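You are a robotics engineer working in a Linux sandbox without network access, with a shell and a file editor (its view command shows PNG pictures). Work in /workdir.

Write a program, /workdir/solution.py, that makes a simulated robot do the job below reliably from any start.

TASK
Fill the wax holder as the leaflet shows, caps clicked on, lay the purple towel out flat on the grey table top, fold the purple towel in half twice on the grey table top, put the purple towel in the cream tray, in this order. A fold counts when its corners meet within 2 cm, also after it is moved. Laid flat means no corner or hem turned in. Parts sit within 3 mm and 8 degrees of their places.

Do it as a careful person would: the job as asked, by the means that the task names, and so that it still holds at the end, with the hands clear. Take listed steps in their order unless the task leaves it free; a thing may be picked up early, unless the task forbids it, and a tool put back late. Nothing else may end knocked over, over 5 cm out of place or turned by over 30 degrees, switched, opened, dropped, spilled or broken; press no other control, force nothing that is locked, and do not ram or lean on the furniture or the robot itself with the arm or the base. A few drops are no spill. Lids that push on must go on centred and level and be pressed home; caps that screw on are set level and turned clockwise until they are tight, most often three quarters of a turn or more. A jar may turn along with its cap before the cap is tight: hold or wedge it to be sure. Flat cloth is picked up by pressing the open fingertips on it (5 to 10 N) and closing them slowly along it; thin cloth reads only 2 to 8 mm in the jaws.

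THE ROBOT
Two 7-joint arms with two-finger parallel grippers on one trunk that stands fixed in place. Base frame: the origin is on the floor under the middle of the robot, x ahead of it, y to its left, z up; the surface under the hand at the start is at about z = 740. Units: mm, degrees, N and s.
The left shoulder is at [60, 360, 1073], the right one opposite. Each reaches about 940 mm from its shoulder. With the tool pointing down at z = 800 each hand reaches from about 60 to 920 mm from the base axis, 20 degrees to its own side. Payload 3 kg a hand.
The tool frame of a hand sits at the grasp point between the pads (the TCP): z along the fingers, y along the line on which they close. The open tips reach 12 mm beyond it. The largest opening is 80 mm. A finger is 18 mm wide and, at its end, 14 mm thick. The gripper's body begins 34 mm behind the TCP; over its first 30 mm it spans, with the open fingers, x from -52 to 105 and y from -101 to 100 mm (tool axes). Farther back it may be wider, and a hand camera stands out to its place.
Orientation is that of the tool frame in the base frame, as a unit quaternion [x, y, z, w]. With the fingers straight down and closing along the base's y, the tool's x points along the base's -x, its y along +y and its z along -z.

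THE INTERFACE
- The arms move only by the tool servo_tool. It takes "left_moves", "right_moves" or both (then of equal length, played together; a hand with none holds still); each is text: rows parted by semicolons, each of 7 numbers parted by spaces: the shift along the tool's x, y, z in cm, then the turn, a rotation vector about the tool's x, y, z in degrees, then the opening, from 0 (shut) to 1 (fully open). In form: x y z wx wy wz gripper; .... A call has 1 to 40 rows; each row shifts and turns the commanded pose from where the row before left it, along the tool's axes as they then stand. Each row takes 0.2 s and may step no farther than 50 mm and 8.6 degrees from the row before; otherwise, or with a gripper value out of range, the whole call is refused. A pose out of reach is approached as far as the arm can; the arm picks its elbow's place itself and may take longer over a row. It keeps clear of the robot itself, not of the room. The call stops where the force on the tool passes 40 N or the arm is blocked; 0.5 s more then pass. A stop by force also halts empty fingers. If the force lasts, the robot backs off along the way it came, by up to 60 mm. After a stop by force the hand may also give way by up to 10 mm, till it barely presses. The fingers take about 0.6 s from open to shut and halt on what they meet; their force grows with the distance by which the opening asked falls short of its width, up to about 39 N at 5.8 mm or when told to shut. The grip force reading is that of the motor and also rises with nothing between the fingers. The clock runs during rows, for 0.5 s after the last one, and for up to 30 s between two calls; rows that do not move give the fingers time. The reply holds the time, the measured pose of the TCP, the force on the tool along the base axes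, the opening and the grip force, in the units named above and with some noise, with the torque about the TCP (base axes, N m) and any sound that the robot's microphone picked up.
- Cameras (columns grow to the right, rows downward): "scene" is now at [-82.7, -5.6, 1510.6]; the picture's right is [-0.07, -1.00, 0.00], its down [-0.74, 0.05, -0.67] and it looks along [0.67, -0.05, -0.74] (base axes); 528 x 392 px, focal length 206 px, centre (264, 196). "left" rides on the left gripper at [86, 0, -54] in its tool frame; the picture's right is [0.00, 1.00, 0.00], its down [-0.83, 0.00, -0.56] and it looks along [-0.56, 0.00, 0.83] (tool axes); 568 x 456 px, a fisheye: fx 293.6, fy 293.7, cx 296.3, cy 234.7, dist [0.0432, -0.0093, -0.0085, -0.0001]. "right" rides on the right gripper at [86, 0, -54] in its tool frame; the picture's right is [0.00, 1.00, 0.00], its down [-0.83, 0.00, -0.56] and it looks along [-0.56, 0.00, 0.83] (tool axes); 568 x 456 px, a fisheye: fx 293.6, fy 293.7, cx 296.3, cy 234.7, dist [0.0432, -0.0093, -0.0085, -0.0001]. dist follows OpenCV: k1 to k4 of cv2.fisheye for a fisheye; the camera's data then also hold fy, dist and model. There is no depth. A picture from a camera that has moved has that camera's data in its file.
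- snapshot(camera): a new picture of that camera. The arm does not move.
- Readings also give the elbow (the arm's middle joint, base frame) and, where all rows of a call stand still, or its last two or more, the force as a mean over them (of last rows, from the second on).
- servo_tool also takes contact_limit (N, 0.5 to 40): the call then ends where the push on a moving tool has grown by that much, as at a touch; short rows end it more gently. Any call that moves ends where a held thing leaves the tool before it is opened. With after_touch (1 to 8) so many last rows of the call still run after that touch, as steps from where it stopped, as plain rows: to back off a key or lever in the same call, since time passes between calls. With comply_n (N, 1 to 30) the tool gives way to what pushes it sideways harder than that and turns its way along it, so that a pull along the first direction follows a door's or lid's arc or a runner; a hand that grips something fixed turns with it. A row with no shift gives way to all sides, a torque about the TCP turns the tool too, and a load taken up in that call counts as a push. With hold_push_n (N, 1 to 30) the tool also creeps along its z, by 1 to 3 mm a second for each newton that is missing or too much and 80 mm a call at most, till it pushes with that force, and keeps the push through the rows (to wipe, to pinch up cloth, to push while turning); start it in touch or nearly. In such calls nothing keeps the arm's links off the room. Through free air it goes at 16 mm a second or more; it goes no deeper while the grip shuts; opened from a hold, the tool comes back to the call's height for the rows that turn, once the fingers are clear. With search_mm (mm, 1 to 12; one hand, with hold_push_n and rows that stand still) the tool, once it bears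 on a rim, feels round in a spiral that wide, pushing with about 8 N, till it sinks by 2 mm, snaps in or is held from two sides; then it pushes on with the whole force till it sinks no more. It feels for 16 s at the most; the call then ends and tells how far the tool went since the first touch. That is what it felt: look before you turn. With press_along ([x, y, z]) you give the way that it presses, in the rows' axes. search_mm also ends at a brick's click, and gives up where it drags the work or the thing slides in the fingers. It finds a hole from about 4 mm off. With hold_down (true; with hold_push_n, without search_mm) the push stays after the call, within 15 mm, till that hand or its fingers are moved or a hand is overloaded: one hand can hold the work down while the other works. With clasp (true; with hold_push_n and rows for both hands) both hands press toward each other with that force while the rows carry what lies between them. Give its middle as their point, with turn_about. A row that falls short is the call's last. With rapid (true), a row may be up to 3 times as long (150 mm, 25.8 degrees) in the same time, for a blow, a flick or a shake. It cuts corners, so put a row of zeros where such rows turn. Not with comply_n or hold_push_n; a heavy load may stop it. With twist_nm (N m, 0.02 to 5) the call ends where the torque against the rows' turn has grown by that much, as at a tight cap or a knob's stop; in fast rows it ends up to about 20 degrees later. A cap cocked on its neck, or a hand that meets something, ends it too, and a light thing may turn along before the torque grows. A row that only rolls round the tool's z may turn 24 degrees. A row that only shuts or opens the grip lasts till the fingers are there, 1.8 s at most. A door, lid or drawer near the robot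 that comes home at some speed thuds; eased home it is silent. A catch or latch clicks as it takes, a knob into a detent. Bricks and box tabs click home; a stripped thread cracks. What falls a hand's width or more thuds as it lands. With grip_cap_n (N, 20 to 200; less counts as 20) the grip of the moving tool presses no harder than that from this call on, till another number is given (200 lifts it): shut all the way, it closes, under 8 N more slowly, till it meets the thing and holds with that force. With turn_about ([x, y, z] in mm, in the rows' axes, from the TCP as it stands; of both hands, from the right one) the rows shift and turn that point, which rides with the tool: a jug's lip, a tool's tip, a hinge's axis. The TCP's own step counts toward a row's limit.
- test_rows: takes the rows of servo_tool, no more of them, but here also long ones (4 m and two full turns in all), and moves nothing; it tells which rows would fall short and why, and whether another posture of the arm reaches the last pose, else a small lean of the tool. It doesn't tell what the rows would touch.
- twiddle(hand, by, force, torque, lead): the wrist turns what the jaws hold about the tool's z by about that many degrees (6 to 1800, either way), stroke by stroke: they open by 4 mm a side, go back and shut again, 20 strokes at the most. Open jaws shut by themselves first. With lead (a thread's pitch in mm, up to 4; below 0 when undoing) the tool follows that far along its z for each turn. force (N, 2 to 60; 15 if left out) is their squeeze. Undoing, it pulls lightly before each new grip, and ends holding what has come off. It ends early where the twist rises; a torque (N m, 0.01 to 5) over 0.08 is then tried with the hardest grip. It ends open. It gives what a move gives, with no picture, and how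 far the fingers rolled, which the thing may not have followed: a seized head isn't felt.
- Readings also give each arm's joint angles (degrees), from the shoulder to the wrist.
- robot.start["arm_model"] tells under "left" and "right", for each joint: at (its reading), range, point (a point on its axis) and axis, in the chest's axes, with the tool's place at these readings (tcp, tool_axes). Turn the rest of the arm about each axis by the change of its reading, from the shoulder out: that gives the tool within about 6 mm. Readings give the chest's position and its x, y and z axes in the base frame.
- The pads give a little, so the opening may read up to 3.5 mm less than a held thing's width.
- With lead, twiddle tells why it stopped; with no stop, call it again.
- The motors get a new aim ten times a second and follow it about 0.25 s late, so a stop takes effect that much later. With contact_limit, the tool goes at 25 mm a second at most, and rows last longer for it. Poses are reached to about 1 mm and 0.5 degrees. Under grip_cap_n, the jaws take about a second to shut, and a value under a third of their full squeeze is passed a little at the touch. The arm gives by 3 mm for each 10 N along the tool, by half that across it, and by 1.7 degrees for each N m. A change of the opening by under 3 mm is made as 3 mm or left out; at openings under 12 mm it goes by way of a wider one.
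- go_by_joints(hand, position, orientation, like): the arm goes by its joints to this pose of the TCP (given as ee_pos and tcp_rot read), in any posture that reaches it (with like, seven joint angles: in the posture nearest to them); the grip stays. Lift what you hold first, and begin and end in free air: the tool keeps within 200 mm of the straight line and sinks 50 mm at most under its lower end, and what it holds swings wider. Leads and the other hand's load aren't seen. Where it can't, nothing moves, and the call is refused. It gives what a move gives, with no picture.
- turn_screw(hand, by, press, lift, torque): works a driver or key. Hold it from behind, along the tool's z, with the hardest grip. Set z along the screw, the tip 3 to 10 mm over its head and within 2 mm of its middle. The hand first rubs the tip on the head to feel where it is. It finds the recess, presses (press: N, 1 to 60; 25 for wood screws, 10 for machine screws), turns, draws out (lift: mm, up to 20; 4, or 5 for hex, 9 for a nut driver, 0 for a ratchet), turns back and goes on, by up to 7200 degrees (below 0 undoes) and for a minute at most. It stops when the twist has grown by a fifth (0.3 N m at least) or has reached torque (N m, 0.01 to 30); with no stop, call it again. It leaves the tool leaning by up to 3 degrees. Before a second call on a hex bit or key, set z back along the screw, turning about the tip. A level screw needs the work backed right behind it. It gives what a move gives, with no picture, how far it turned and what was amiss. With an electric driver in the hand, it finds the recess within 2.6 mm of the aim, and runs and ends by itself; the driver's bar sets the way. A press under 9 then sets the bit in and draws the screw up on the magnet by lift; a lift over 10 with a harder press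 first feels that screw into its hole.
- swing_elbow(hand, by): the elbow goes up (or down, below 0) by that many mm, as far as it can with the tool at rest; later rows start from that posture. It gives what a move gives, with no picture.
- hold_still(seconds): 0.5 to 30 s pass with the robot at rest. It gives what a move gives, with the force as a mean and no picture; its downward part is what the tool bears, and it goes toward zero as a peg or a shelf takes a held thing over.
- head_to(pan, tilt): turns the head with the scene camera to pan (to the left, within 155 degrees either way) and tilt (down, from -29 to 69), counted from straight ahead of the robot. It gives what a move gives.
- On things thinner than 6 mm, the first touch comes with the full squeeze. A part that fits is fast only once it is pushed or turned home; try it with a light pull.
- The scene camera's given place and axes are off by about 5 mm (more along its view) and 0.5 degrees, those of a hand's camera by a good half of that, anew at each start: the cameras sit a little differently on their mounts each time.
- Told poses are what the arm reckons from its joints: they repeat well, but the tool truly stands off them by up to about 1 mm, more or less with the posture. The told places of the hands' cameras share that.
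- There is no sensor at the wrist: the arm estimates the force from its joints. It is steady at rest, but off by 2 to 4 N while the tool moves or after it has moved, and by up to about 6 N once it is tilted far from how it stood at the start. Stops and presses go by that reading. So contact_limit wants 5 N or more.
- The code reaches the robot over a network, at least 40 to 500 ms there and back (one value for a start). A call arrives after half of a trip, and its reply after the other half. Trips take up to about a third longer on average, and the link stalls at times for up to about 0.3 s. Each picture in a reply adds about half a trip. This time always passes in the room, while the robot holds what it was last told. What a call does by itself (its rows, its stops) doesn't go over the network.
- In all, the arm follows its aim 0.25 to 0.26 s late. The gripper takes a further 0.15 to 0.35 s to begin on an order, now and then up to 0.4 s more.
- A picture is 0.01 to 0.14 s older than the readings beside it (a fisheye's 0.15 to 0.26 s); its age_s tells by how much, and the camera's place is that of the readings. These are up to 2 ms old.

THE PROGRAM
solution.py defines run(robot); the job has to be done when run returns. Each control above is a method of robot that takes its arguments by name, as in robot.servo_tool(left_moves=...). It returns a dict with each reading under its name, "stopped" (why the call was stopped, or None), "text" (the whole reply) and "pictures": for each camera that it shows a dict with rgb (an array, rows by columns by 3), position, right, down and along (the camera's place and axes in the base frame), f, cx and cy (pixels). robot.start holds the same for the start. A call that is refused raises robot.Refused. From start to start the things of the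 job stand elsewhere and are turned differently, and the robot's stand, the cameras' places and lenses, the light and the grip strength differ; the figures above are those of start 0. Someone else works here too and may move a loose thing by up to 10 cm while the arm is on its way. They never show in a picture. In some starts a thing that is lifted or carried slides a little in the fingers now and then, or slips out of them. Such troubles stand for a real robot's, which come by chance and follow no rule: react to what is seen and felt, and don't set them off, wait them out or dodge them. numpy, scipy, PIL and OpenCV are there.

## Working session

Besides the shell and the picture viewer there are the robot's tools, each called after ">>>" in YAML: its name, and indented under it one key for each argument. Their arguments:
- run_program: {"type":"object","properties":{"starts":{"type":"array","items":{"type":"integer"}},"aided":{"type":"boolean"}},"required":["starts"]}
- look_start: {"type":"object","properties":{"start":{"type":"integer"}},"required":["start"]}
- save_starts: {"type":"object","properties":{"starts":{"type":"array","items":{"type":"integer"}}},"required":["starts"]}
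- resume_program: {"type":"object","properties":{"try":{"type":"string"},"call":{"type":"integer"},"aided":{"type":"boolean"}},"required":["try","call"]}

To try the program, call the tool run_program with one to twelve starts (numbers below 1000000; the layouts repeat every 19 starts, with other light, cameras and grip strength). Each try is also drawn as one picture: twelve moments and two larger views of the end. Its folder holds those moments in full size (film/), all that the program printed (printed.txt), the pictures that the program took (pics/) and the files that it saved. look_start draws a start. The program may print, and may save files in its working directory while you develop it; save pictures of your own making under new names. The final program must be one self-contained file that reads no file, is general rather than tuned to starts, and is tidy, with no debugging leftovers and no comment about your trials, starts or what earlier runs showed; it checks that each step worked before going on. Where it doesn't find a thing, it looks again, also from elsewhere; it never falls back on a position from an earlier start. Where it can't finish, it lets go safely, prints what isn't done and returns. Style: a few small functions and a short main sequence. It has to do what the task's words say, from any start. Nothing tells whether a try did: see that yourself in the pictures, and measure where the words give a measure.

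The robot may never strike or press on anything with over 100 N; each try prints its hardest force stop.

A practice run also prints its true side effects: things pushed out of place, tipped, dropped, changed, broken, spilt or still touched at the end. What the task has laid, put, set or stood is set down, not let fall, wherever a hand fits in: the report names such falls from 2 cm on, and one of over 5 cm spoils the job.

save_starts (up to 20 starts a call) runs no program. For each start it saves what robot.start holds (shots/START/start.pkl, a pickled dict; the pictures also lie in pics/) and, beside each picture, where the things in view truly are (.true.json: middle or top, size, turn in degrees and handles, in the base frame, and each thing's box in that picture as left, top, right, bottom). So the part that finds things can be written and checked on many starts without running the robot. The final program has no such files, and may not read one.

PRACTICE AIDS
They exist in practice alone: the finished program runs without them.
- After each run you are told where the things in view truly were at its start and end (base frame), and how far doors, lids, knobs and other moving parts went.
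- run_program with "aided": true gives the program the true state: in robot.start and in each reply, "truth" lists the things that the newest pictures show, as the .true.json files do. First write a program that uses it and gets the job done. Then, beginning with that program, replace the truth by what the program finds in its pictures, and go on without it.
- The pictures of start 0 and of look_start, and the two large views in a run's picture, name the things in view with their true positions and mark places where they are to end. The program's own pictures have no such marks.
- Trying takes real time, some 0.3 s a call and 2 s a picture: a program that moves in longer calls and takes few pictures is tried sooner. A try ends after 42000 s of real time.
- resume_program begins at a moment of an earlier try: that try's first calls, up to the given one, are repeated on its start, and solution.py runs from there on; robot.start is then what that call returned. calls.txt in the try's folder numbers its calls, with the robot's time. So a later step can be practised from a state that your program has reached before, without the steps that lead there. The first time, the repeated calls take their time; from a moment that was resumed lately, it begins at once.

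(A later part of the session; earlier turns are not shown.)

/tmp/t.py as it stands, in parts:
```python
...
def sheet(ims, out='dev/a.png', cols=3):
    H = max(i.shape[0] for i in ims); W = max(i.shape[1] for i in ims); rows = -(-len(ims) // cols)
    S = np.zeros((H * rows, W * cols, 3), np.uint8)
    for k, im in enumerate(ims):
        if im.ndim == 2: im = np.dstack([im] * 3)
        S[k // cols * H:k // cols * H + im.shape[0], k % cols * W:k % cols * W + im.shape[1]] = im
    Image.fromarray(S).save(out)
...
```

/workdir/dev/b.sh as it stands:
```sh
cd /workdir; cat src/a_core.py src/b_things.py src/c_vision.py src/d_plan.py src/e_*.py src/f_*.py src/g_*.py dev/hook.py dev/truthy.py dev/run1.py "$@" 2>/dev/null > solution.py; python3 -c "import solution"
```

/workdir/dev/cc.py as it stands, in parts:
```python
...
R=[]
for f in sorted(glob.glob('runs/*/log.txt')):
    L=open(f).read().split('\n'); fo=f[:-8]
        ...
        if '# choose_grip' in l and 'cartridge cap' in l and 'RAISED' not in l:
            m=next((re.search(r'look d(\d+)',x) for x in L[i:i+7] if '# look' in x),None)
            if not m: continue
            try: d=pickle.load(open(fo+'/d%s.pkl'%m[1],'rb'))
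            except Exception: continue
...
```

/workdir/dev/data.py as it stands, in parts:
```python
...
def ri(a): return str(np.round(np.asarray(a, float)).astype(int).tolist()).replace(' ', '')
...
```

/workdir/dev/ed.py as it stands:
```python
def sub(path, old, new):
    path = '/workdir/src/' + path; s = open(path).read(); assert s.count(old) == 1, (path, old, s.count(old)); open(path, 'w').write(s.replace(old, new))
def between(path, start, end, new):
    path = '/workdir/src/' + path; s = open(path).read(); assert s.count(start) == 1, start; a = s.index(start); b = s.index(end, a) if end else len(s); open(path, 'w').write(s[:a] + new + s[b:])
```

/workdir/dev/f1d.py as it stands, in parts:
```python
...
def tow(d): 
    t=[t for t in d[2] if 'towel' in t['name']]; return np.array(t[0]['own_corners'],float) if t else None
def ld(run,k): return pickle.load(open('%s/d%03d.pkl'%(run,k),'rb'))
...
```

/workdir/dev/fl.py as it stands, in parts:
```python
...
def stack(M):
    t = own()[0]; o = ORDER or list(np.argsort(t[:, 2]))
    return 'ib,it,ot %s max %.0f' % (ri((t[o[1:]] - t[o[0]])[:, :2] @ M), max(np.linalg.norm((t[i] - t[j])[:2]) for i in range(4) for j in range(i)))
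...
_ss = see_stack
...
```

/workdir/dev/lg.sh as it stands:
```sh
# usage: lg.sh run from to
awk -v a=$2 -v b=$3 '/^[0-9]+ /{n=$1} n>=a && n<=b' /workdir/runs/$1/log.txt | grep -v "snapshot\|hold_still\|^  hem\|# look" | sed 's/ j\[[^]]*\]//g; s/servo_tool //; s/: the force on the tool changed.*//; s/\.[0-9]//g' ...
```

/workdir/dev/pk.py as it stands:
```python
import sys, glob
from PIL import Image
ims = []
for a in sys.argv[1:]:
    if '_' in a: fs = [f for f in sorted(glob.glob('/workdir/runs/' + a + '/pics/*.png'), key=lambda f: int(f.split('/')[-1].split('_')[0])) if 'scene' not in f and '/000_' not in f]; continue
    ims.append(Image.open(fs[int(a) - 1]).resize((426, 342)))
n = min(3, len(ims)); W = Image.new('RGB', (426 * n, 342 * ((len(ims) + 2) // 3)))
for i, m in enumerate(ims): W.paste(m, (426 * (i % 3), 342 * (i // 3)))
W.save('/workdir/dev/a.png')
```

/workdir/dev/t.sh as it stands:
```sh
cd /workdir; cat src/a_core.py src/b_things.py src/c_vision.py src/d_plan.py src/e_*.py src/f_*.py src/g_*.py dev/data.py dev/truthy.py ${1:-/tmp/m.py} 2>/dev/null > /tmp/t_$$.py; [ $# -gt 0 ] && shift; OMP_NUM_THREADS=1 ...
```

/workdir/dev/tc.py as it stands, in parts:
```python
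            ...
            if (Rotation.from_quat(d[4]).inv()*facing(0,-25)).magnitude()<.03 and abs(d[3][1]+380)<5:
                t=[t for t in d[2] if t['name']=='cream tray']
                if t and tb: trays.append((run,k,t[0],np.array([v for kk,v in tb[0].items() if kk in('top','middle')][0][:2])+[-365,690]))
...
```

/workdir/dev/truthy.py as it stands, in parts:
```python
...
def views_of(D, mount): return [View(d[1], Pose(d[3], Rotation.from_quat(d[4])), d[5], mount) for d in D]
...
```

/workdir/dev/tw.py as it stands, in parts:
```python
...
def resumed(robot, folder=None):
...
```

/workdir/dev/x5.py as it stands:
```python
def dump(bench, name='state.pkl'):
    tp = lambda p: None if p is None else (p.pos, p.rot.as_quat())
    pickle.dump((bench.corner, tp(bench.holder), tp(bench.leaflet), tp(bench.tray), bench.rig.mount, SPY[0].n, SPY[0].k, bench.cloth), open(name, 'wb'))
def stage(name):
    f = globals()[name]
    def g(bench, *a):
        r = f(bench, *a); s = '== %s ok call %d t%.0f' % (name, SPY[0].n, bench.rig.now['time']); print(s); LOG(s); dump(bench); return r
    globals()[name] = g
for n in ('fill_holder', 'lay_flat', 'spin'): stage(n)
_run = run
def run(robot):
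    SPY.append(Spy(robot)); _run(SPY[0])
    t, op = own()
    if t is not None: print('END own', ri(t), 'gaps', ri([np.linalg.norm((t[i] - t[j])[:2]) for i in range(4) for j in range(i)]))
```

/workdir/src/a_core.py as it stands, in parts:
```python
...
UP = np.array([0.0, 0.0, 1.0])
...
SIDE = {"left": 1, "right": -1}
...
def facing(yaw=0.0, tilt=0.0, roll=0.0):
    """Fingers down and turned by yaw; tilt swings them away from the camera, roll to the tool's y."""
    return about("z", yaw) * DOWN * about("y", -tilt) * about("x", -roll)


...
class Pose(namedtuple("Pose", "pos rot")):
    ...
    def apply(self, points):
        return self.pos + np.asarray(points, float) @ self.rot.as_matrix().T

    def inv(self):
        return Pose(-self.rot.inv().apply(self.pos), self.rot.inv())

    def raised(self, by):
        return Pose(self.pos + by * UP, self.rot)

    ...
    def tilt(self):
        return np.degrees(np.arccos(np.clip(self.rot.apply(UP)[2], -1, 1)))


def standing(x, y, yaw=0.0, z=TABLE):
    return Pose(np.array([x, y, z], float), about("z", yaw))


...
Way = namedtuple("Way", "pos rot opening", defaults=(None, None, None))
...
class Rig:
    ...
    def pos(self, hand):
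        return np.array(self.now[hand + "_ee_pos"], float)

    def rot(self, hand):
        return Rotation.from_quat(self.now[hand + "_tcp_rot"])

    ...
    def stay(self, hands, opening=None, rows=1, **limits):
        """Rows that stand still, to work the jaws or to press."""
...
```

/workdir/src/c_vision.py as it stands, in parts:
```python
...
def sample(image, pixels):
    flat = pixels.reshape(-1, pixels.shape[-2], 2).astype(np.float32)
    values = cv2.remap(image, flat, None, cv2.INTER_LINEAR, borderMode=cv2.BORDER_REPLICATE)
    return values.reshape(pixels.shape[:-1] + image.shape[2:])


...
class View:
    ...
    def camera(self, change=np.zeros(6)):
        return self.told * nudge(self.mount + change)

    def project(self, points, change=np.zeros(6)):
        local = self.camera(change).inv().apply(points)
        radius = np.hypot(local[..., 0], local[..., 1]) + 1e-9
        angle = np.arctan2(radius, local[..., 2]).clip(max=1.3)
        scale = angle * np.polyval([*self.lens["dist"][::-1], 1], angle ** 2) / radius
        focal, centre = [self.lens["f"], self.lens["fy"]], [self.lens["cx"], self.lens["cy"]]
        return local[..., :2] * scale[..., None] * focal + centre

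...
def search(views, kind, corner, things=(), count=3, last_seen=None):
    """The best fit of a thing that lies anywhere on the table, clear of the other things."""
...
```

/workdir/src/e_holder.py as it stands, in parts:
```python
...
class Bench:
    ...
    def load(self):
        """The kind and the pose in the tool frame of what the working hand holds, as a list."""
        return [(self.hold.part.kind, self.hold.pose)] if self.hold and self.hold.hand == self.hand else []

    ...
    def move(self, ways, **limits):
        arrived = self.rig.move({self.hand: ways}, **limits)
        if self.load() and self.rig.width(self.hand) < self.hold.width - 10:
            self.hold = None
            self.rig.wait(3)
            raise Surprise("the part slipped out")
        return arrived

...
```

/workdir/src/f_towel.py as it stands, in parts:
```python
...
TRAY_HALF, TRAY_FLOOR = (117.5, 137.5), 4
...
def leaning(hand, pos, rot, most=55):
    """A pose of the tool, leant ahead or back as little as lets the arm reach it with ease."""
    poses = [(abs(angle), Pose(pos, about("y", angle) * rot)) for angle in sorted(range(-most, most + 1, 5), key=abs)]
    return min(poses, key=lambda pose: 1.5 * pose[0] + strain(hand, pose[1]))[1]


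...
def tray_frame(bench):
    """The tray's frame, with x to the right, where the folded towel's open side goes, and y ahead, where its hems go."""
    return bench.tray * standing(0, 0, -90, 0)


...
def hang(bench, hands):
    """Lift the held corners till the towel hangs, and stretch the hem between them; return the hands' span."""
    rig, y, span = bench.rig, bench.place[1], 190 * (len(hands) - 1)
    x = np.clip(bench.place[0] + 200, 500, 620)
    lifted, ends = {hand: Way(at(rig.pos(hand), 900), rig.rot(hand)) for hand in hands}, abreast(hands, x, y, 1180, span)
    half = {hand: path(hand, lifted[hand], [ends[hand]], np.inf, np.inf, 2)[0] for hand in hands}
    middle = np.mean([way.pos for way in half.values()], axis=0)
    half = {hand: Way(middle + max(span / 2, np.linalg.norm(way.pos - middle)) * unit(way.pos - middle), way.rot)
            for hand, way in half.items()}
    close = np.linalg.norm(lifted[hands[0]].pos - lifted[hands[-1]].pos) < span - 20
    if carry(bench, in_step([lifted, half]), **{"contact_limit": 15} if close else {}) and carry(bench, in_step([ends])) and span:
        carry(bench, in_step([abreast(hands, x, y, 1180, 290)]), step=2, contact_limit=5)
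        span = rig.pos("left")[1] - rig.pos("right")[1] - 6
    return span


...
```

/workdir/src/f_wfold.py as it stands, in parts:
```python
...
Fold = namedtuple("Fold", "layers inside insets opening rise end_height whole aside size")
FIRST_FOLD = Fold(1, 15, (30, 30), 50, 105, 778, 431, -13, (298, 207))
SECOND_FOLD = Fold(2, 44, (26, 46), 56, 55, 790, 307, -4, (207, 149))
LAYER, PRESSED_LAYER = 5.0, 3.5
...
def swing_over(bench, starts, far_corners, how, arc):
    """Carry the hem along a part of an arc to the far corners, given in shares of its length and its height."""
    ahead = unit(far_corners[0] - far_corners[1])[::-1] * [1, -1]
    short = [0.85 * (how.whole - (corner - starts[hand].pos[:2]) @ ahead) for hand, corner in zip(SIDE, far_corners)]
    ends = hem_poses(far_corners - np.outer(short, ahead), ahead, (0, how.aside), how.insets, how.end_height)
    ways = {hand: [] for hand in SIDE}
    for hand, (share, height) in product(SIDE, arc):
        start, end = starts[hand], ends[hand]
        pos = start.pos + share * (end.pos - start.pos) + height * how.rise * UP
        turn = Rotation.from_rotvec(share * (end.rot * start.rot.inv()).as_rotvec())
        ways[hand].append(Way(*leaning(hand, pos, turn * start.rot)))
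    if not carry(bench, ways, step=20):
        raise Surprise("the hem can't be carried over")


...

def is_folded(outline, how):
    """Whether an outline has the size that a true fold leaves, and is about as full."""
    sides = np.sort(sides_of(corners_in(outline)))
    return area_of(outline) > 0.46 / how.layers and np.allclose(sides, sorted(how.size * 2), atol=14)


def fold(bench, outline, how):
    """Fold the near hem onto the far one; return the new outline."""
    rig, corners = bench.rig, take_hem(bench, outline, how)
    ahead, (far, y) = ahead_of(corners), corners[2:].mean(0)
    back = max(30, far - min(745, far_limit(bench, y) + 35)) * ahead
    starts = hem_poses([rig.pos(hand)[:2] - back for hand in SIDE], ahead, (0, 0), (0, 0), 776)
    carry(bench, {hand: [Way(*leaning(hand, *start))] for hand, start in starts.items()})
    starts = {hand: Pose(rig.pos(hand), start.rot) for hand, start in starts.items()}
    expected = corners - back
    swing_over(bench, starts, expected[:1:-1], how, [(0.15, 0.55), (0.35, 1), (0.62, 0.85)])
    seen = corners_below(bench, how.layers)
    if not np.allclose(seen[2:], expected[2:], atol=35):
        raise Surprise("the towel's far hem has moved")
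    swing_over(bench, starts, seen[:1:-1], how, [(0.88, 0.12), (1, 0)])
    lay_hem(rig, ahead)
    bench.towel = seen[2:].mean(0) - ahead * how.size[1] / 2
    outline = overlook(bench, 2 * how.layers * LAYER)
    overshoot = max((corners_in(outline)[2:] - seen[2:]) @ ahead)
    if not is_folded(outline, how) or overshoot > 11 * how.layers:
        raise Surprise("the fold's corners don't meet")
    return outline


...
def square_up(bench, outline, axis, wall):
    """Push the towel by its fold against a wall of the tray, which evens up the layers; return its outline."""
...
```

View /workdir/dev/a.png

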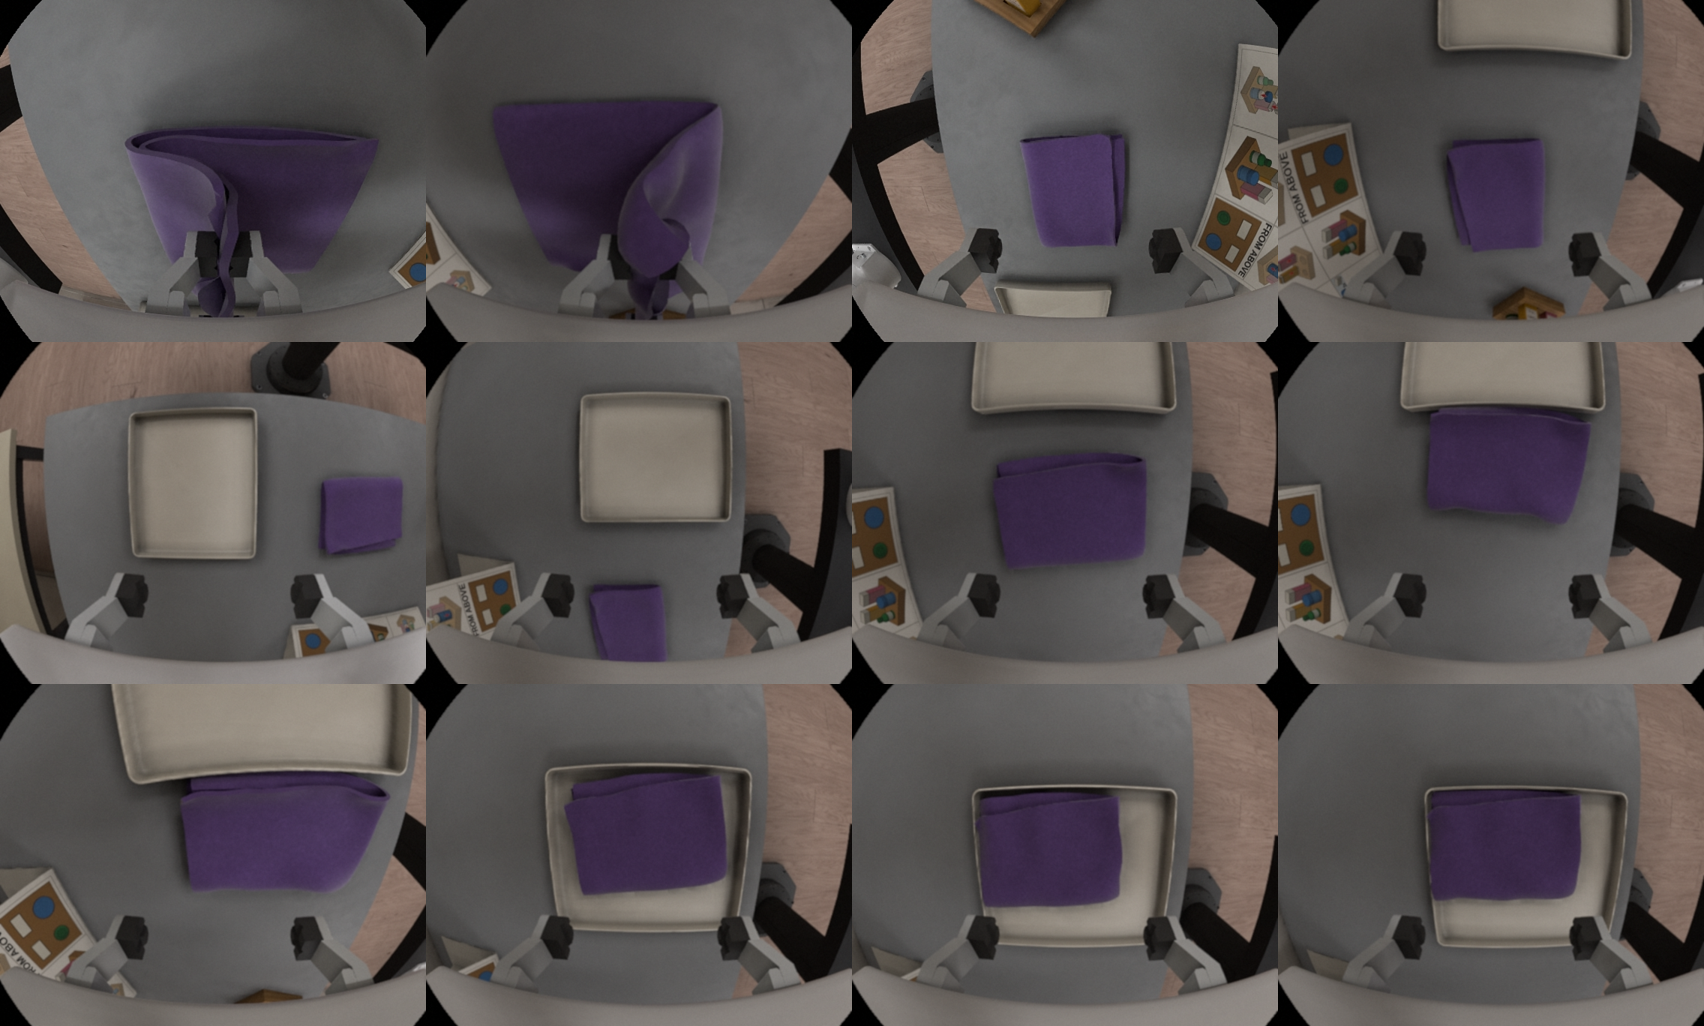

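```bash
cd /workdir && grep -h "is_folded" runs/112_*/log.txt | tr '\n' ';' | sed 's/ is_folded//g'; echo; grep -n "F2 w" -B14 runs/112_start365/log.txt | head -16 | grep -v "snapshot\|hold_still" | sed 's/ j\[[^]]*\]//g' | cut -c1-220; W=200 sh dev/lg.sh 112_start362 478 510; grep -n "look d" runs/112_start362/log.txt | awk -F: '$1>'$(grep -n "== spin ok call 483" runs/112_start362/log.txt | cut -d: -f1) | head -6
```

```text
   #  True [298,198,303,204] 0.498;   #  True [298,200,300,204] 0.501;   #  True [214,147,206,155] 0.259;   #  True [156,209,156,217] 0.273;   #  True [299,197,303,200] 0.497;   #  True [213,155,207,156] 0.263;   #  True [299,195,303,203] 0.492;   #  True [211,151,212,155] 0.264;   #  True [151,209,153,209] 0.260;   #  True [297,196,305,204] 0.495;   #  True [209,153,207,152] 0.261;   #  True [150,209,153,207] 0.261;   #  True [296,195,303,200] 0.491;   #  True [213,153,210,157] 0.265;   #  True [155,207,158,203] 0.265;   #  True [295,200,300,201] 0.494;   #  True [212,151,211,156] 0.266;   #  True [150,202,151,206] 0.253;   #  True [296,199,305,209] 0.504;   #  True [297,198,303,201] 0.493;   #  True [212,149,209,156] 0.263;   #  True [150,205,152,208] 0.256;   #  True [297,198,293,198] 0.487;   #  True [211,152,212,153] 0.262;   #  True [149,209,155,211] 0.261;   #  True [297,198,304,203] 0.497;   #  True [211,151,210,150] 0.259;   #  True [153,205,151,206] 0.257;   #  True [296,198,302,197] 0.488;   #  True [212,154,210,152] 0.263;   #  True [150,201,152,205] 0.253;
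687-   # look d089
688-   #   hem [[711,27],[703,-183]] own [[747,13,749],[622,8,836],[619,13,833],[738,23,747]]
689-412 servo_tool {} | l n6 [709.7,-3.0,790.1] F[-0.8,-2.3,-0.4] w6.6/13.6 | r n6 [704.8,-139.8,790.2] F[-0.6,3.0,-1.3] w7.8/17.9 t763.7 []
690-413 servo_tool {} | l n3 [709.7,-4.2,775.4] F[-0.7,-1.2,3.3] w6.6/13.7 | r n3 [705.5,-140.2,776.2] F[0.7,0.8,3.3] w7.8/18.2 t765.0 []
691-414 servo_tool {} | l n25 [739.2,-3.0,864.4] F[-0.2,-0.5,-0.3] w75.7/0.0 | r n25 [734.7,-139.6,863.9] F[-0.2,-0.6,-0.1] w76.8/0.1 t771.2 []
692-415 servo_tool {} | l n6 [669.1,30.4,999.4] F[-0.5,0.1,-1.9] w80.0/0.0 | r n6 [669.0,-190.8,1000.2] F[0.2,-0.1,-1.3] w80.0/0.2 t773.2 []
695-   # look d090
698-   # look d091
699-   # OVER d091 seen [[596,27],[608,-186],[763,-185],[752,22]] sides [213,155,207,156] area 0.263 own [[746,14,748],[752,8,753],[736,15,761],[737,24,745]] open 0.28 gaps [8,10,17,13,22,9]
700-   #  is_folded True [213,155,207,156] 0.263
701:   # F2 w[6.6, 7.8] pre far[10,-6] near[12,-10] | L256 seen[9,4] mid[9,-10] end[-27,-27] moved[-1,1] | ib,it,ot [[9,-10],[15,-16],[-1,-9]] max 22
--
478 go_by_joints {'hand': 'right', 'position': [479, -518, 1062], 'like': [0, 0, 0, 130, 0, 55, 0], 'orientation': [0, 0999950000374997, -002999985000112499, 0009999950000374998]} t996 []
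479 {} | l n16 [672,78,999] F[-0,-0,0] w79/0 | r n16 [672,-142,999] F[0,-0,-0] w80/0 t1001 []
   # OVER d096 seen [[526,75],[526,-125],[824,-117],[823,82]] sides [199,298,200,297] area 083 own [[811,82,744],[526,83,743],[540,72,750],[820,74,762]] open 01 gaps [285,271,18,12,294,280]
   # == spin ok call 483 t1004
   #   hem [[526,75],[526,-125]] own [[811,82,744],[526,83,743],[540,72,750],[820,74,762]]
484 {} | l n6 [542,49,879] F[-0,-0,-0] w55/0 | r n6 [539,-78,880] F[0,-1,-0] w56/0 t1007 []
   #   hem [[525,81],[523,-130]] own [[811,82,744],[526,83,743],[540,72,750],[820,74,762]]
489 {} | l n3 [539,54,781] F[-0,0,0] w55/0 | r n3 [537,-83,781] F[0,-1,0] w56/0 t1012 []
490 {'contact_limit': 10} | l n6 [540,55,756] F[-2,-1,2] w55/0 | r n6 [537,-82,756] F[1,-1,3] w56/0 t1014 []
491 {'hold_push_n': 9} | l n4 [540,55,756] F[-5,0,8] w56/0 | r n4 [537,-82,756] F[1,-2,8] w56/0 t1015 []
492 {'hold_push_n': 9} | l n10 [560,55,756] F[-4,-3,7] w8/22 | r n10 [557,-82,756] F[-2,0,7] w10/30 t1019 []
493 {} | l n1 [560,55,756] F[-4,-3,7] w8/23 | r n1 [557,-82,756] F[-1,0,7] w10/29 t1020 []
   #   hem [[482,53],[479,-84]] own [[811,82,744],[526,83,743],[540,72,750],[820,74,762]]
494 {} | l n5 [483,53,772] F[0,-1,1] w4/30 | r n5 [478,-84,772] F[1,1,0] w9/26 t1022 []
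   #   hem [[706,80],[711,-120]] own [[811,82,744],[526,83,743],[540,72,750],[820,74,762]]
495 {} | l n10 [620,51,830] F[-0,0,2] w4/31 | r n10 [622,-80,829] F[0,-0,-0] w9/26 t1025 []
500 {'contact_limit': 15} | l n13 [619,59,962] F[-1,-5,-0] w4/30 | r n13 [621,-82,958] F[0,3,-1] w9/25 t1035 ["stopped in row 9 (left hand)
   # hang 39s 190
501 {} | l n40 [816,82,1014] F[-2,-28,2] w4/31 | r n40 [816,-78,1014] F[-0,27,-1] w7/21 t1044 []
502 {} | l n19 [674,88,870] F[-1,-7,-0] w3/30 | r n19 [674,-82,868] F[1,6,-0] w7/21 t1048 ['stopped in row 13 (left hand): the force on the tool passed its limit at 40 N (the readings are from after t
503 {} | l n5 [674,89,790] F[-1,-8,0] w3/30 | r n5 [674,-82,792] F[0,7,1] w7/21 t1050 []
   # REL d100 [('[675,90,791]', 3), ('[674,-82,792]', 7)]
504 {} | l n12 [611,92,874] F[-0,-1,1] w47/0 | r n12 [611,-85,876] F[0,-1,-1] w46/0 t1053 []
505 {} | l n7 [720,112,1000] F[-0,-1,0] w80/0 | r n7 [720,-108,998] F[1,0,0] w79/0 t1056 []
   # OVER d102 seen [[626,97],[632,-125],[835,-139],[847,65]] sides [223,204,204,224] area 069 own [[846,61,745],[674,103,756],[724,90,751],[843,64,759]] open 08 gaps [177,125,52,4,173,122]
   # lies_flat 0s False
   # draw_nearer 0s False
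   # choose_corners 0s [('left', '11', '[845,61]', '40', 1), ('right', '10', '[619,83]', '147', -1)]
510 {} | r n20 [481,-519,1062] F[0,-1,-1] w79/0 t1064 []
784:   # look d097
787:   # look d098
800:   # look d099
803:   # look d100
814:   # look d101
817:   # look d102
```

```bash
cd /workdir && python3 - <<'E'
import glob,re,json, numpy as np
for f in sorted(glob.glob('runs/11[02]*/log.txt')):
    L=open(f).read().split('\n')
    for i,l in enumerate(L):
        if '# F2 w' in l:
            H=[np.array(json.loads(re.search(r'hem (\S+)',x)[1])) for x in L[i-40:i] if '#   hem' in x][-3:]
            O=[np.array(json.loads(re.search(r'seen (\S+)',x)[1])) for x in L[i-5:i] if 'OVER' in x][-1]
            far=(H[2][:,0]+0.85*(307+H[0][:,0]))/1.85
            print(f[5:-8], 'over l,r', np.round(O[[3,2],0]-far), 'L',np.round(far-H[0][:,0]), l.split('|')[0][7:22], l.split('|')[-1])
E
python3 dev/pk.py 112_start362 97 98 99 100
```

```text
110_start350 over l,r [28. 17.] L [261. 259.]  w[6.4, 7.6] pr  ib,it,ot [[5,-2],[41,-16],[5,-4]] max 44
110_start351 over l,r [10. 18.] L [271. 261.]  w[4.5, 12.4] p  ib,it,ot [[11,-2],[24,-9],[9,-7]] max 25
110_start353 over l,r [13.  9.] L [262. 260.]  w[5.1, 11.2] p  ib,it,ot [[4,-8],[20,-10],[2,0]] max 22
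110_start355 over l,r [ 8. 10.] L [265. 256.]  w[5.0, 7.2] pr  ib,it,ot [[3,0],[12,-1],[-13,-2]] max 25
110_start358 over l,r [14.  9.] L [263. 263.]  w[6.7, 12.9] p  ib,it,ot [[5,0],[21,-11],[4,-6]] max 24
110_start359 over l,r [14. 17.] L [281. 257.]  w[7.0, 7.4] pr  ib,it,ot [[11,0],[29,-4],[7,-2]] max 29
110_start360 over l,r [ 7. 16.] L [259. 259.]  w[6.4, 6.4] pr  ib,it,ot [[11,-11],[13,-11],[-3,2]] max 21
112_start362 over l,r [ 9. 12.] L [263. 253.]  w[5.2, 8.4] pr  ib,it,ot [[6,-9],[15,-12],[-6,0]] max 24
112_start365 over l,r [ 6. 22.] L [265. 263.]  w[6.6, 7.8] pr  ib,it,ot [[9,-10],[15,-16],[-1,-9]] max 22
112_start365 over l,r [ 4. 11.] L [266. 262.]  w[6.2, 14.0] p  ib,it,ot [[7,5],[9,0],[-15,5]] max 25
112_start366 over l,r [4. 8.] L [261. 261.]  w[7.0, 12.6] p  ib,it,ot [[16,-3],[21,-6],[9,-5]] max 22
112_start367 over l,r [13. 16.] L [272. 256.]  w[6.9, 6.9] pr  ib,it,ot [[13,-1],[25,-3],[3,-2]] max 25
112_start368 over l,r [12.  6.] L [259. 250.]  w[7.5, 8.1] pr  ib,it,ot [[11,-7],[17,-6],[4,-3]] max 17
112_start369 over l,r [ 9. 13.] L [261. 264.]  w[6.2, 13.2] p  ib,it,ot [[5,-8],[10,-2],[-8,-2]] max 18
112_start371 over l,r [13. 11.] L [253. 259.]  w[5.6, 9.6] pr  ib,it,ot [[-1,-1],[13,-11],[-8,-7]] max 21
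112_start372 over l,r [ 4. 11.] L [256. 260.]  w[11.1, 9.2] p  ib,it,ot [[9,-8],[0,-2],[-24,2]] max 35
112_start379 over l,r [ 6. 18.] L [260. 258.]  w[7.6, 8.4] pr  ib,it,ot [[9,-4],[14,-9],[5,-6]] max 17
```

View /workdir/dev/a.png

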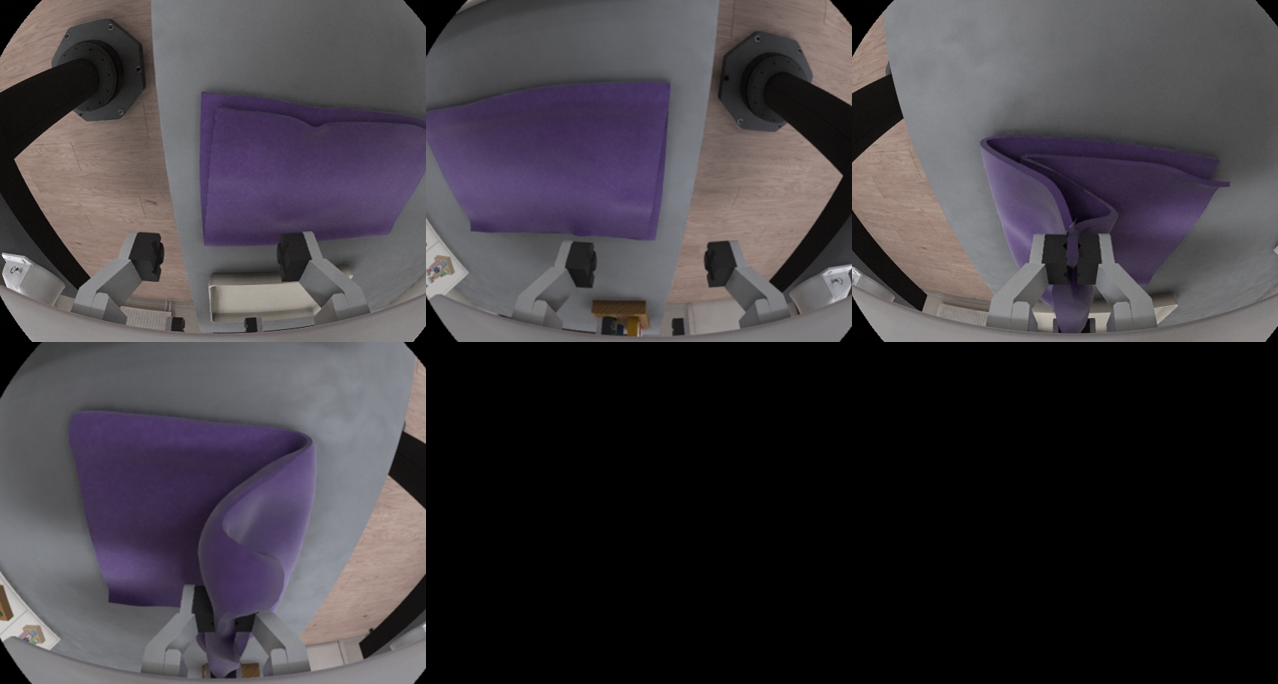

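```bash
cd /workdir && PYTHONPATH=dev python3 - <<'E'
from ed import *
sub('f_wfold.py', '778, 431, -13', '778, (428, 430), -13')
sub('f_wfold.py', '790, 307, -4', '790, (301, 307), -4')
sub('f_wfold.py', '''    short = [0.85 * (how.whole - (corner - starts[hand].pos[:2]) @ ahead) for hand, corner in zip(SIDE, far_corners)]
''', '''    short = 0.85 * (how.whole - (far_corners - [starts[hand].pos[:2] for hand in SIDE]) @ ahead)
''')
sub('f_wfold.py', 'overshoot > 11 * how.layers', 'overshoot > 13 * how.layers')
sub('f_towel.py', '''        span = rig.pos("left")[1] - rig.pos("right")[1] - 6
    return span
''', '''    return span and np.linalg.norm(rig.pos("left") - rig.pos("right")) - 6
''')
E
cat > dev/top.py <<'E'
import re
S=[]
for f in sorted(glob.glob('runs/*/log.txt')):
    fo=f[:-8]
    if int(fo[5:8])<94: continue
    L=open(f).read().split('\n')
    I=[i for i,l in enumerate(L) if re.search(r'#  (square|put_in|turn_t) ',l)]
    if len(I)<5 or 'square' not in L[I[-1]] or 'put_in' not in L[I[-3]]: continue
    row=[]
    for i in I[-5:]:
        k=[re.search(r'look d(\d+)',x)[1] for x in L[i-4:i] if '# look' in x][-1]
        d=pickle.load(open(fo+'/d%s.pkl'%k,'rb'))
        tr=[t for t in d[2] if t['name']=='cream tray'][0]; tw=[t for t in d[2] if 'towel' in t['name']][0]
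        F=standing(*tr['centre'][:2],tr['yaw']); own=F.inv().apply(tw['own_corners']); own=own[np.argsort(own[:,2])]
        row.append((d,F.pos,tr['yaw'],own))
    S.append((fo[5:],row))
pickle.dump(S,open('/tmp/top.pkl','wb')); print(len(S))
ims=[]
for n,row in sorted(S,key=lambda s:s[1][-1][3][-1,0]):
    d,p,y,own=row[-1]; F=standing(*p[:2],y); v=views_of([d],d[6])[0]
    g=np.stack(np.mgrid[130:50:-0.5,150:50:-0.5],-1); P=F.apply(np.dstack([g,np.full(g.shape[:2],30)]))
    im=(sample(v.rgb,v.project(P))*170/v.level).clip(0,255).astype(np.uint8).copy()
    gap_=max(np.linalg.norm((a-b)[:2]) for a in own for b in own)
    cv2.circle(im,(int((150-own[-1,1])*2),int((130-own[-1,0])*2)),2,(255,0,0),-1)
    cv2.putText(im,'%s g%.0f x%.0f z%.0f'%(n[-3:],gap_,own[-1,0],own[-1,2]),(35,150),0,0.45,(255,255,0))
    ims.append(im)
print(F.inv().apply(v.camera().pos))
sheet(ims[:48],cols=8)
E
sh dev/t.sh dev/top.py
```

```text
32
[ 77.78130824  42.07463117 297.03318044]
```

View /workdir/dev/a.png

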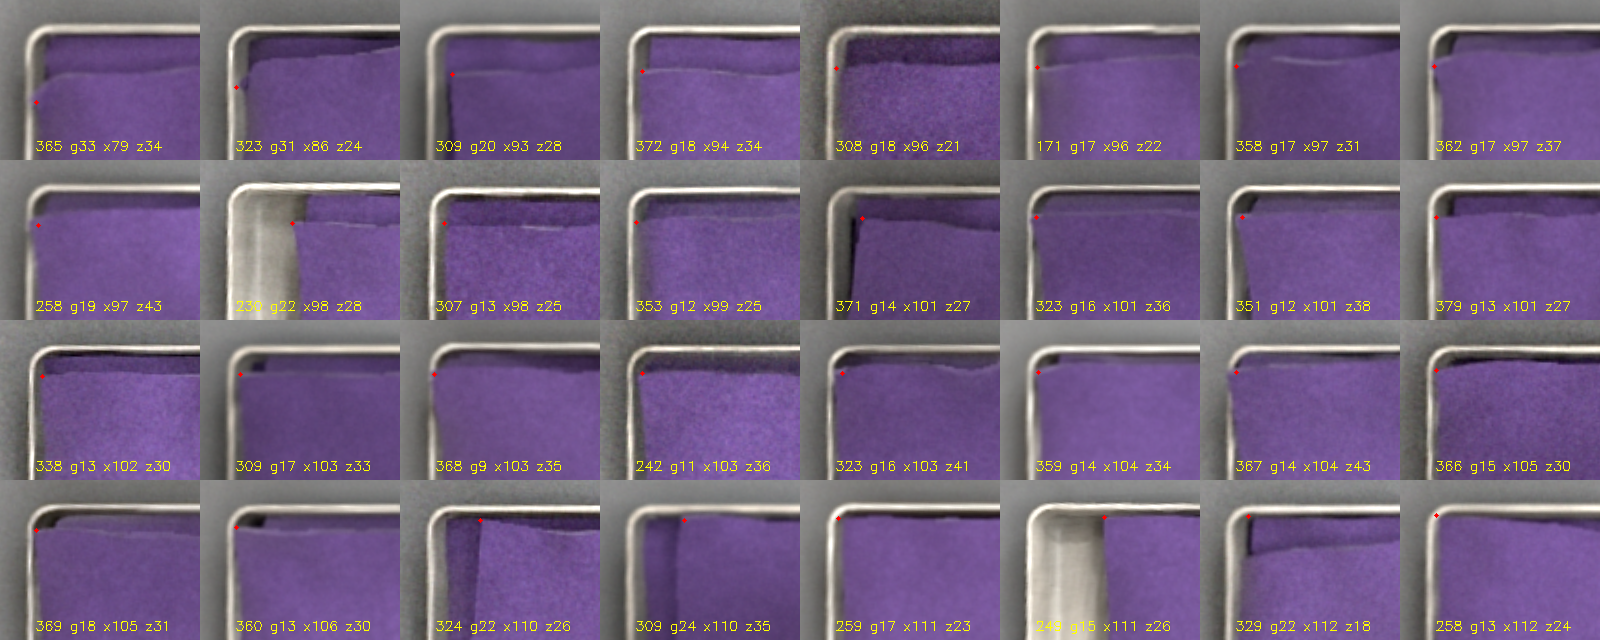

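```bash
cd /workdir && cat > /tmp/m.py <<'E'
S=pickle.load(open('/tmp/top.pkl','rb'))
for n,row in sorted(S,key=lambda s:s[1][-1][3][-1,0]):
    d,p,y,own=row[-1]; F=standing(*p[:2],y); view=views_of([d],d[6])[0]
    spots = np.stack(np.mgrid[65:111, 104:129:3, 30:31], -1)[:, :, 0]
    light = np.log(sample(view.soft, view.project(F.apply(spots))).sum(2))
    drop=light[:-4]-light[4:]
    print(n, 'edge',67+np.median(drop.argmax(0)), 'drop %.2f'%np.median(drop.max(0)), 'mean',67+drop.mean(1).argmax(), '%.2f'%drop.mean(1).max(), ri(own))
E
sh dev/t.sh; cat dev/x21.py dev/x23.py
```

```text
112_start365 edge 94.0 drop 0.23 mean 93 0.16 [[104,128,7],[107,132,14],[112,128,16],[79,132,34]]
105_start323 edge 100.0 drop 0.35 mean 100 0.25 [[107,114,7],[112,131,9],[112,116,12],[86,132,24]]
105_start309 edge 108.0 drop 0.15 mean 108 0.13 [[101,124,7],[110,132,12],[112,130,17],[93,124,28]]
112_start372 edge 96.0 drop 0.19 mean 96 0.20 [[100,132,7],[112,129,7],[112,128,20],[94,129,34]]
105_start308 edge 98.0 drop 0.45 mean 98 0.36 [[97,122,6],[105,131,8],[112,132,12],[96,132,21]]
094_start171 edge 98.0 drop 0.24 mean 98 0.24 [[99,132,7],[112,124,10],[109,131,11],[96,131,22]]
110_start358 edge 108.0 drop 0.35 mean 108 0.33 [[104,117,7],[105,129,8],[112,127,11],[97,132,31]]
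112_start362 edge 105.0 drop 0.20 mean 104 0.25 [[104,129,7],[112,125,9],[112,125,17],[97,133,37]]
100_start258 edge 105.0 drop 0.24 mean 105 0.23 [[108,124,7],[112,119,10],[112,128,17],[97,131,43]]
097_start230 edge 98.0 drop 0.12 mean 98 0.11 [[112,87,7],[112,101,12],[112,98,18],[98,104,28]]
105_start307 edge 108.0 drop 0.39 mean 108 0.33 [[105,124,7],[107,131,13],[111,130,18],[98,128,25]]
110_start353 edge 108.0 drop 0.39 mean 108 0.30 [[104,129,7],[102,132,12],[111,131,14],[99,132,25]]
112_start371 edge 99.0 drop 0.39 mean 100 0.15 [[100,132,7],[103,130,13],[112,124,20],[101,119,27]]
109_start323 edge 105.0 drop 0.14 mean 105 0.14 [[109,118,7],[112,121,11],[112,128,16],[101,132,36]]
110_start351 edge 104.0 drop 0.19 mean 104 0.34 [[104,130,7],[107,129,12],[112,125,13],[101,129,38]]
112_start379 edge 103.0 drop 0.31 mean 103 0.38 [[107,130,7],[107,129,13],[112,126,17],[101,132,27]]
104_start338 edge 104.0 drop 0.27 mean 103 0.27 [[108,119,8],[112,128,15],[112,131,22],[102,129,30]]
108_start309 edge 105.0 drop 0.19 mean 105 0.35 [[100,132,9],[110,130,12],[112,120,16],[103,130,33]]
112_start368 edge 107.0 drop 0.22 mean 107 0.23 [[108,125,7],[109,128,12],[112,130,16],[103,133,35]]
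096_start242 edge 105.0 drop 0.56 mean 105 0.54 [[101,131,10],[107,126,10],[112,129,12],[103,129,36]]
106_start323 edge 108.0 drop 0.58 mean 108 0.52 [[100,121,7],[109,131,7],[112,131,13],[103,129,41]]
110_start359 edge 108.0 drop 0.25 mean 108 0.40 [[112,122,7],[107,117,8],[107,123,14],[104,131,34]]
112_start367 edge 108.0 drop 0.22 mean 108 0.21 [[106,132,7],[112,131,7],[100,123,9],[104,132,43]]
112_start366 edge 108.0 drop 1.04 mean 108 0.90 [[98,132,7],[108,130,7],[112,128,11],[105,132,30]]
112_start369 edge 106.0 drop 0.11 mean 107 0.30 [[112,115,7],[107,122,8],[112,121,12],[105,132,31]]
110_start360 edge 107.0 drop 0.28 mean 107 0.63 [[108,131,7],[112,122,10],[112,120,16],[106,132,30]]
105_start324 edge 108.0 drop 0.19 mean 108 0.20 [[106,110,7],[111,131,7],[112,131,13],[110,110,26]]
107_start309 edge 105.0 drop 0.14 mean 106 0.12 [[96,122,7],[112,132,7],[112,132,13],[110,108,35]]
097_start259 edge 108.0 drop 0.09 mean 108 0.08 [[96,132,7],[112,127,8],[112,125,16],[111,131,23]]
097_start249 edge 99.0 drop 0.22 mean 99 0.18 [[98,90,7],[112,86,8],[112,86,15],[111,98,26]]
105_start329 edge 94.0 drop 0.31 mean 93 0.23 [[108,130,7],[111,131,12],[91,132,18],[112,126,18]]
097_start258 edge 98.0 drop 0.04 mean 108 0.04 [[100,131,7],[112,127,13],[112,125,19],[112,132,24]]
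trace('look_down', lambda a, r: [ri(a[0].rig.pos(h)) for h in SIDE])
def run(robot):
    bench = resumed(robot); rig = bench.rig; bench.towel = np.array([720., -80]); look_down(bench); print([ri(rig.pos(h)) for h in SIDE], SPY[0].n)
    with looking_again():
        o = fold(bench, lay_flat(bench), FIRST_FOLD); o = spin(bench, o); print('spun', SPY[0].n, ri(sides_of(corners_in(o))))
        return put_in_tray(bench, fold(bench, o, SECOND_FOLD))
trace('find_open_end', lambda a, r: ps(a[1].pose), True); trace('shove', loud=True)
_pu = pick_up
def pick_up(bench, part):
    print(' pick', part.kind.name, ps(part.pose), 'call', SPY[0].n); _pu(bench, part)
_survey = survey
def survey(bench, thorough=False, calibrate=False):
    import glob
    if calibrate:
        for f in sorted(glob.glob('../102_start338/d0[0-2]*.pkl')): d = pickle.load(open(f, 'rb')); bench.rig.mount[d[0]][:] = d[6]
        for p in bench.parts[:4]: p.placed = True
        bench.holder = standing(488, 533, 6)
    _survey(bench, thorough)
def calibrate_right(bench): pass
```

```bash
cd /workdir && cat > dev/x24.py <<'E'
def show(bench):
    _ss(bench); t = own()[0]; p = tray_frame(bench).inv().apply(t); p = p[np.argsort(p[:, 2])]
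    print(ri(p), 'gap %.0f' % max(np.linalg.norm((a - b)[:2]) for a in p for b in p))
def stroke(bench, by, n=3, x0=55, y0=88, op=20):
    rig, frame = bench.rig, tray_frame(bench)
    start = leaning("right", frame.apply([x0, y0, 30]), frame.rot * facing(180), 30)
    rig.move({'right': [Way(*start.raised(100), op), Way(*start.raised(25))]})
    rig.move({'right': [Way(*start)]}, step=5, contact_limit=5); z = rig.pos('right')[2]
    rig.stay(['right'], rows=4, hold_push_n=n)
    rig.move({'right': [Way(rig.pos('right') + frame.rot.apply([*by, 0]))]}, step=3, hold_push_n=n)
    print('stroke', by, n, z, rig.pos('right')[2], rig.now['right_contact_force'], 'tilt %.0f' % start.tilt())
    rig.move({'right': [Way(rig.pos('right') + 80 * UP)]}, step=10)
def run(robot):
    bench = resumed(robot); bench.towel = bench.tray.pos[:2] + [35, -40]; show(bench)
    stroke(bench, (12, 0)); show(bench)
    stroke(bench, (10, -5)); show(bench)
    stroke(bench, (10, 0)); show(bench)
    square_up(bench, _ss(bench), 0, TRAY_HALF[0] - 3); show(bench)
E
sh dev/b.sh dev/tw.py dev/fl.py dev/x24.py; tail -22 runs/112_start365/log.txt | cut -c1-150
```

```text
828 servo_tool {'contact_limit': 10} | r n13 [557.7,-469.5,758.7] F[-2.8,0.9,0.2] w59.7/0.0 j[-6,30,-5,133,9,18,-19] t1570.4 []
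829 servo_tool {} | r n4 [532.5,-468.7,759.7] F[0.2,0.4,-0.7] w59.7/0.1 j[-6,27,-5,138,10,16,-20] t1571.8 []
830 servo_tool {} | r n7 [532.1,-467.8,850.0] F[-0.1,0.0,-0.8] w59.7/0.0 j[-1,13,-11,140,6,27,-17] t1573.9 []
831 servo_tool {} | r n21 [616.0,-461.2,960.2] F[-1.8,0.5,-0.8] w79.6/0.1 j[2,11,-8,124,-26,47,-77] t1579.2 []
832 hold_still {'seconds': 0.5} t1580.3 []
833 snapshot {'camera': 'right'} tNone 
   # look d147
   #  square ib,it,ot [[6,4],[10,0],[-22,4]] max 32 z8,11,26 [-52,-64][110,137]
834 servo_tool {} | r n7 [663.3,-368.6,790.8] F[0.3,0.5,-0.7] w79.6/0.0 j[-4,35,3,114,-3,31,-88] t1582.7 []
835 servo_tool {'contact_limit': 6} | r n7 [662.8,-369.4,759.6] F[-0.8,-0.1,1.5] w79.6/0.0 j[-2,39,2,113,-2,28,-89] t1584.8 []
836 servo_tool {'contact_limit': 10} | r n9 [662.4,-412.2,758.9] F[0.3,2.4,1.3] w79.6/0.1 j[-7,39,2,113,-2,28,-94] t1587.2 []
837 servo_tool {} | r n4 [662.6,-388.5,759.0] F[-0.5,-1.4,-1.1] w79.6/0.0 j[-5,39,2,113,-2,28,-91] t1588.7 []
838 servo_tool {} | r n7 [663.3,-387.4,850.2] F[-0.8,0.0,-1.4] w79.6/0.2 j[-6,28,3,115,-2,38,-91] t1590.8 []
839 servo_tool {} | r n10 [654.7,-463.5,959.8] F[0.5,-0.2,-1.5] w79.6/0.0 j[-2,16,-4,115,-26,49,-78] t1593.4 []
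840 hold_still {'seconds': 0.5} t1594.6 []
841 snapshot {'camera': 'right'} tNone 
   # look d148
   #  square ib,it,ot [[3,4],[8,0],[-25,4]] max 33 z7,9,27 [-39,-72][113,138]
842 servo_tool {} | l n5 [479.6,519.5,1059.6] F[-0.2,-0.2,-0.1] w80.0/0.2 j[-10,-16,-10,138,-3,58,-18] t1596.5 []
843 go_by_joints {'hand': 'left', 'position': [479.6, 519.5, 1059.6], 'like': [0, 0, 0, 130, 0, 55, 0], 'orientation': [-0.0009999990000015002, 0.9999
844 servo_tool {} | r n20 [479.7,-520.5,1060.8] F[-0.4,0.8,-0.5] w79.6/0.1 j[-10,-16,-11,138,-3,58,-18] t1602.2 []
845 go_by_joints {'hand': 'right', 'position': [479.7, -520.5, 1060.8], 'like': [0, 0, 0, 130, 0, 55, 0], 'orientation': [0.0, 0.999999500000375, 0.00
```

>>> resume_program:
  try: "112_start365"
  call: 841
  aided: true

```text
start 365: the program ran to its end; ended at 1659 s after 41 calls; force stops 2, the hardest at 43 N; side effects: none; picture: runs/113_start365/film.png
truly, at the start (base frame, mm): wooden holder middle [592.0, 266.0, 757.0], turned 142.0 degrees; yellow wax cartridge middle [572.0, 105.0, 800.0], turned -87.0 degrees; pink wax cartridge middle [636.0, 99.0, 800.0], turned -173.0 degrees; green oil bottle middle [639.0, 435.0, 788.0], turned 152.0 degrees; blue talc shaker middle [881.0, 86.0, 780.0], turned -55.0 degrees; cartridge cap middle [744.0, 124.0, 753.0], turned 27.0 degrees; cartridge cap middle [737.0, 258.0, 753.0], turned -62.0 degrees; talc cap middle [808.0, 297.0, 748.0], turned 152.0 degrees; purple towel middle [643.0, -114.0, 770.0], its own corners [[589.0, -187.0, 743.0], [670.0, -99.0, 743.0], [703.0, 32.0, 756.0], [521.0, -140.0, 743.0]], 25% lying open; grey table top top [810.0, -100.0, 740.0], turned -90.0 degrees; cream tray inside top [615.0, -435.0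, 744.0], turned -90.0 degrees; cream tray middle [615.0, -435.0, 754.0], turned -90.0 degrees
truly, at the end (base frame, mm): wooden holder middle [592.0, 266.0, 757.0], turned 142.0 degrees; yellow wax cartridge middle [602.0, 218.0, 806.0], turned 141.0 degrees; pink wax cartridge middle [544.0, 262.0, 806.0], turned 142.0 degrees; green oil bottle middle [637.0, 263.0, 794.0], turned 62.0 degrees; blue talc shaker middle [581.0, 308.0, 786.0], turned 169.0 degrees; cartridge cap middle [544.0, 262.0, 859.0], turned 142.0 degrees; cartridge cap middle [602.0, 218.0, 859.0], turned -39.0 degrees; talc cap middle [581.0, 308.0, 825.0], turned 120.0 degrees; purple towel middle [648.0, -487.0, 757.0], its own corners [[739.0, -558.0, 756.0], [743.0, -553.0, 753.0], [740.0, -554.0, 747.0], [746.0, -537.0, 780.0]], 25% lying open; grey table top top [810.0, -100.0, 740.0], turned -90.0 degrees; cream tray inside top [615.0, -444.0, 744.0], turned -91.0 degrees; cream tray middle [615.0, -444.0, 754.0], turned -91.0 degrees
[[105,127,7],[108,131,14],[113,127,16],[80,131,34]] gap 33
stroke (12, 0) 3 771.8 772.9 [0.1, 3.0, 3.6] tilt 180
[[114,128,7],[113,130,13],[118,126,15],[87,131,36]] gap 31
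stroke (10, -5) 3 773.1 772.3 [1.6, 2.9, 3.6] tilt 180
[[117,125,7],[115,128,13],[120,124,15],[97,130,39]] gap 24
stroke (10, 0) 3 773.6 772.8 [-0.3, 3.4, 1.6] tilt 180
[[119,124,7],[118,127,13],[123,123,15],[102,130,41]] gap 22
 square ib,it,ot [[-1,3],[4,-1],[-17,6]] max 22 z6,0,33 [-27,-75][123,138]
[[119,124,7],[118,127,13],[123,123,16],[102,130,40]] gap 22
```

```bash
cd /workdir && python3 - <<'E'
s=open('dev/x24.py').read()
s=s[:s.index('def run(robot)')]+'''_pta = put_towel_away
def put_towel_away(bench):
    _pta(bench); show(bench); stroke(bench, (14, -3), 2); show(bench)
'''
s=s.replace("    print('stroke', by, n, z, rig.pos('right')[2], rig.now['right_contact_force'], 'tilt %.0f' % start.tilt())\n","")
open('dev/x25.py','w').write(s)
E
sh dev/t.sh dev/dry.py 2>&1 | tail -3; sh dev/b.sh dev/tw.py dev/fl.py dev/x5.py dev/x25.py; grep -n "whole\|overshoot" src/f_wfold.py
```

```text
dry ok 106
dry ok 107
6:# The hands stop short by what their jaws have gathered, which shows in how much of the whole length is drawn taut.
9:Fold = namedtuple("Fold", "layers inside insets opening rise end_height whole aside size")
77:    short = 0.85 * (how.whole - (far_corners - [starts[hand].pos[:2] for hand in SIDE]) @ ahead)
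120:    overshoot = max((corners_in(outline)[2:] - seen[2:]) @ ahead)
121:    if not is_folded(outline, how) or overshoot > 13 * how.layers:
```

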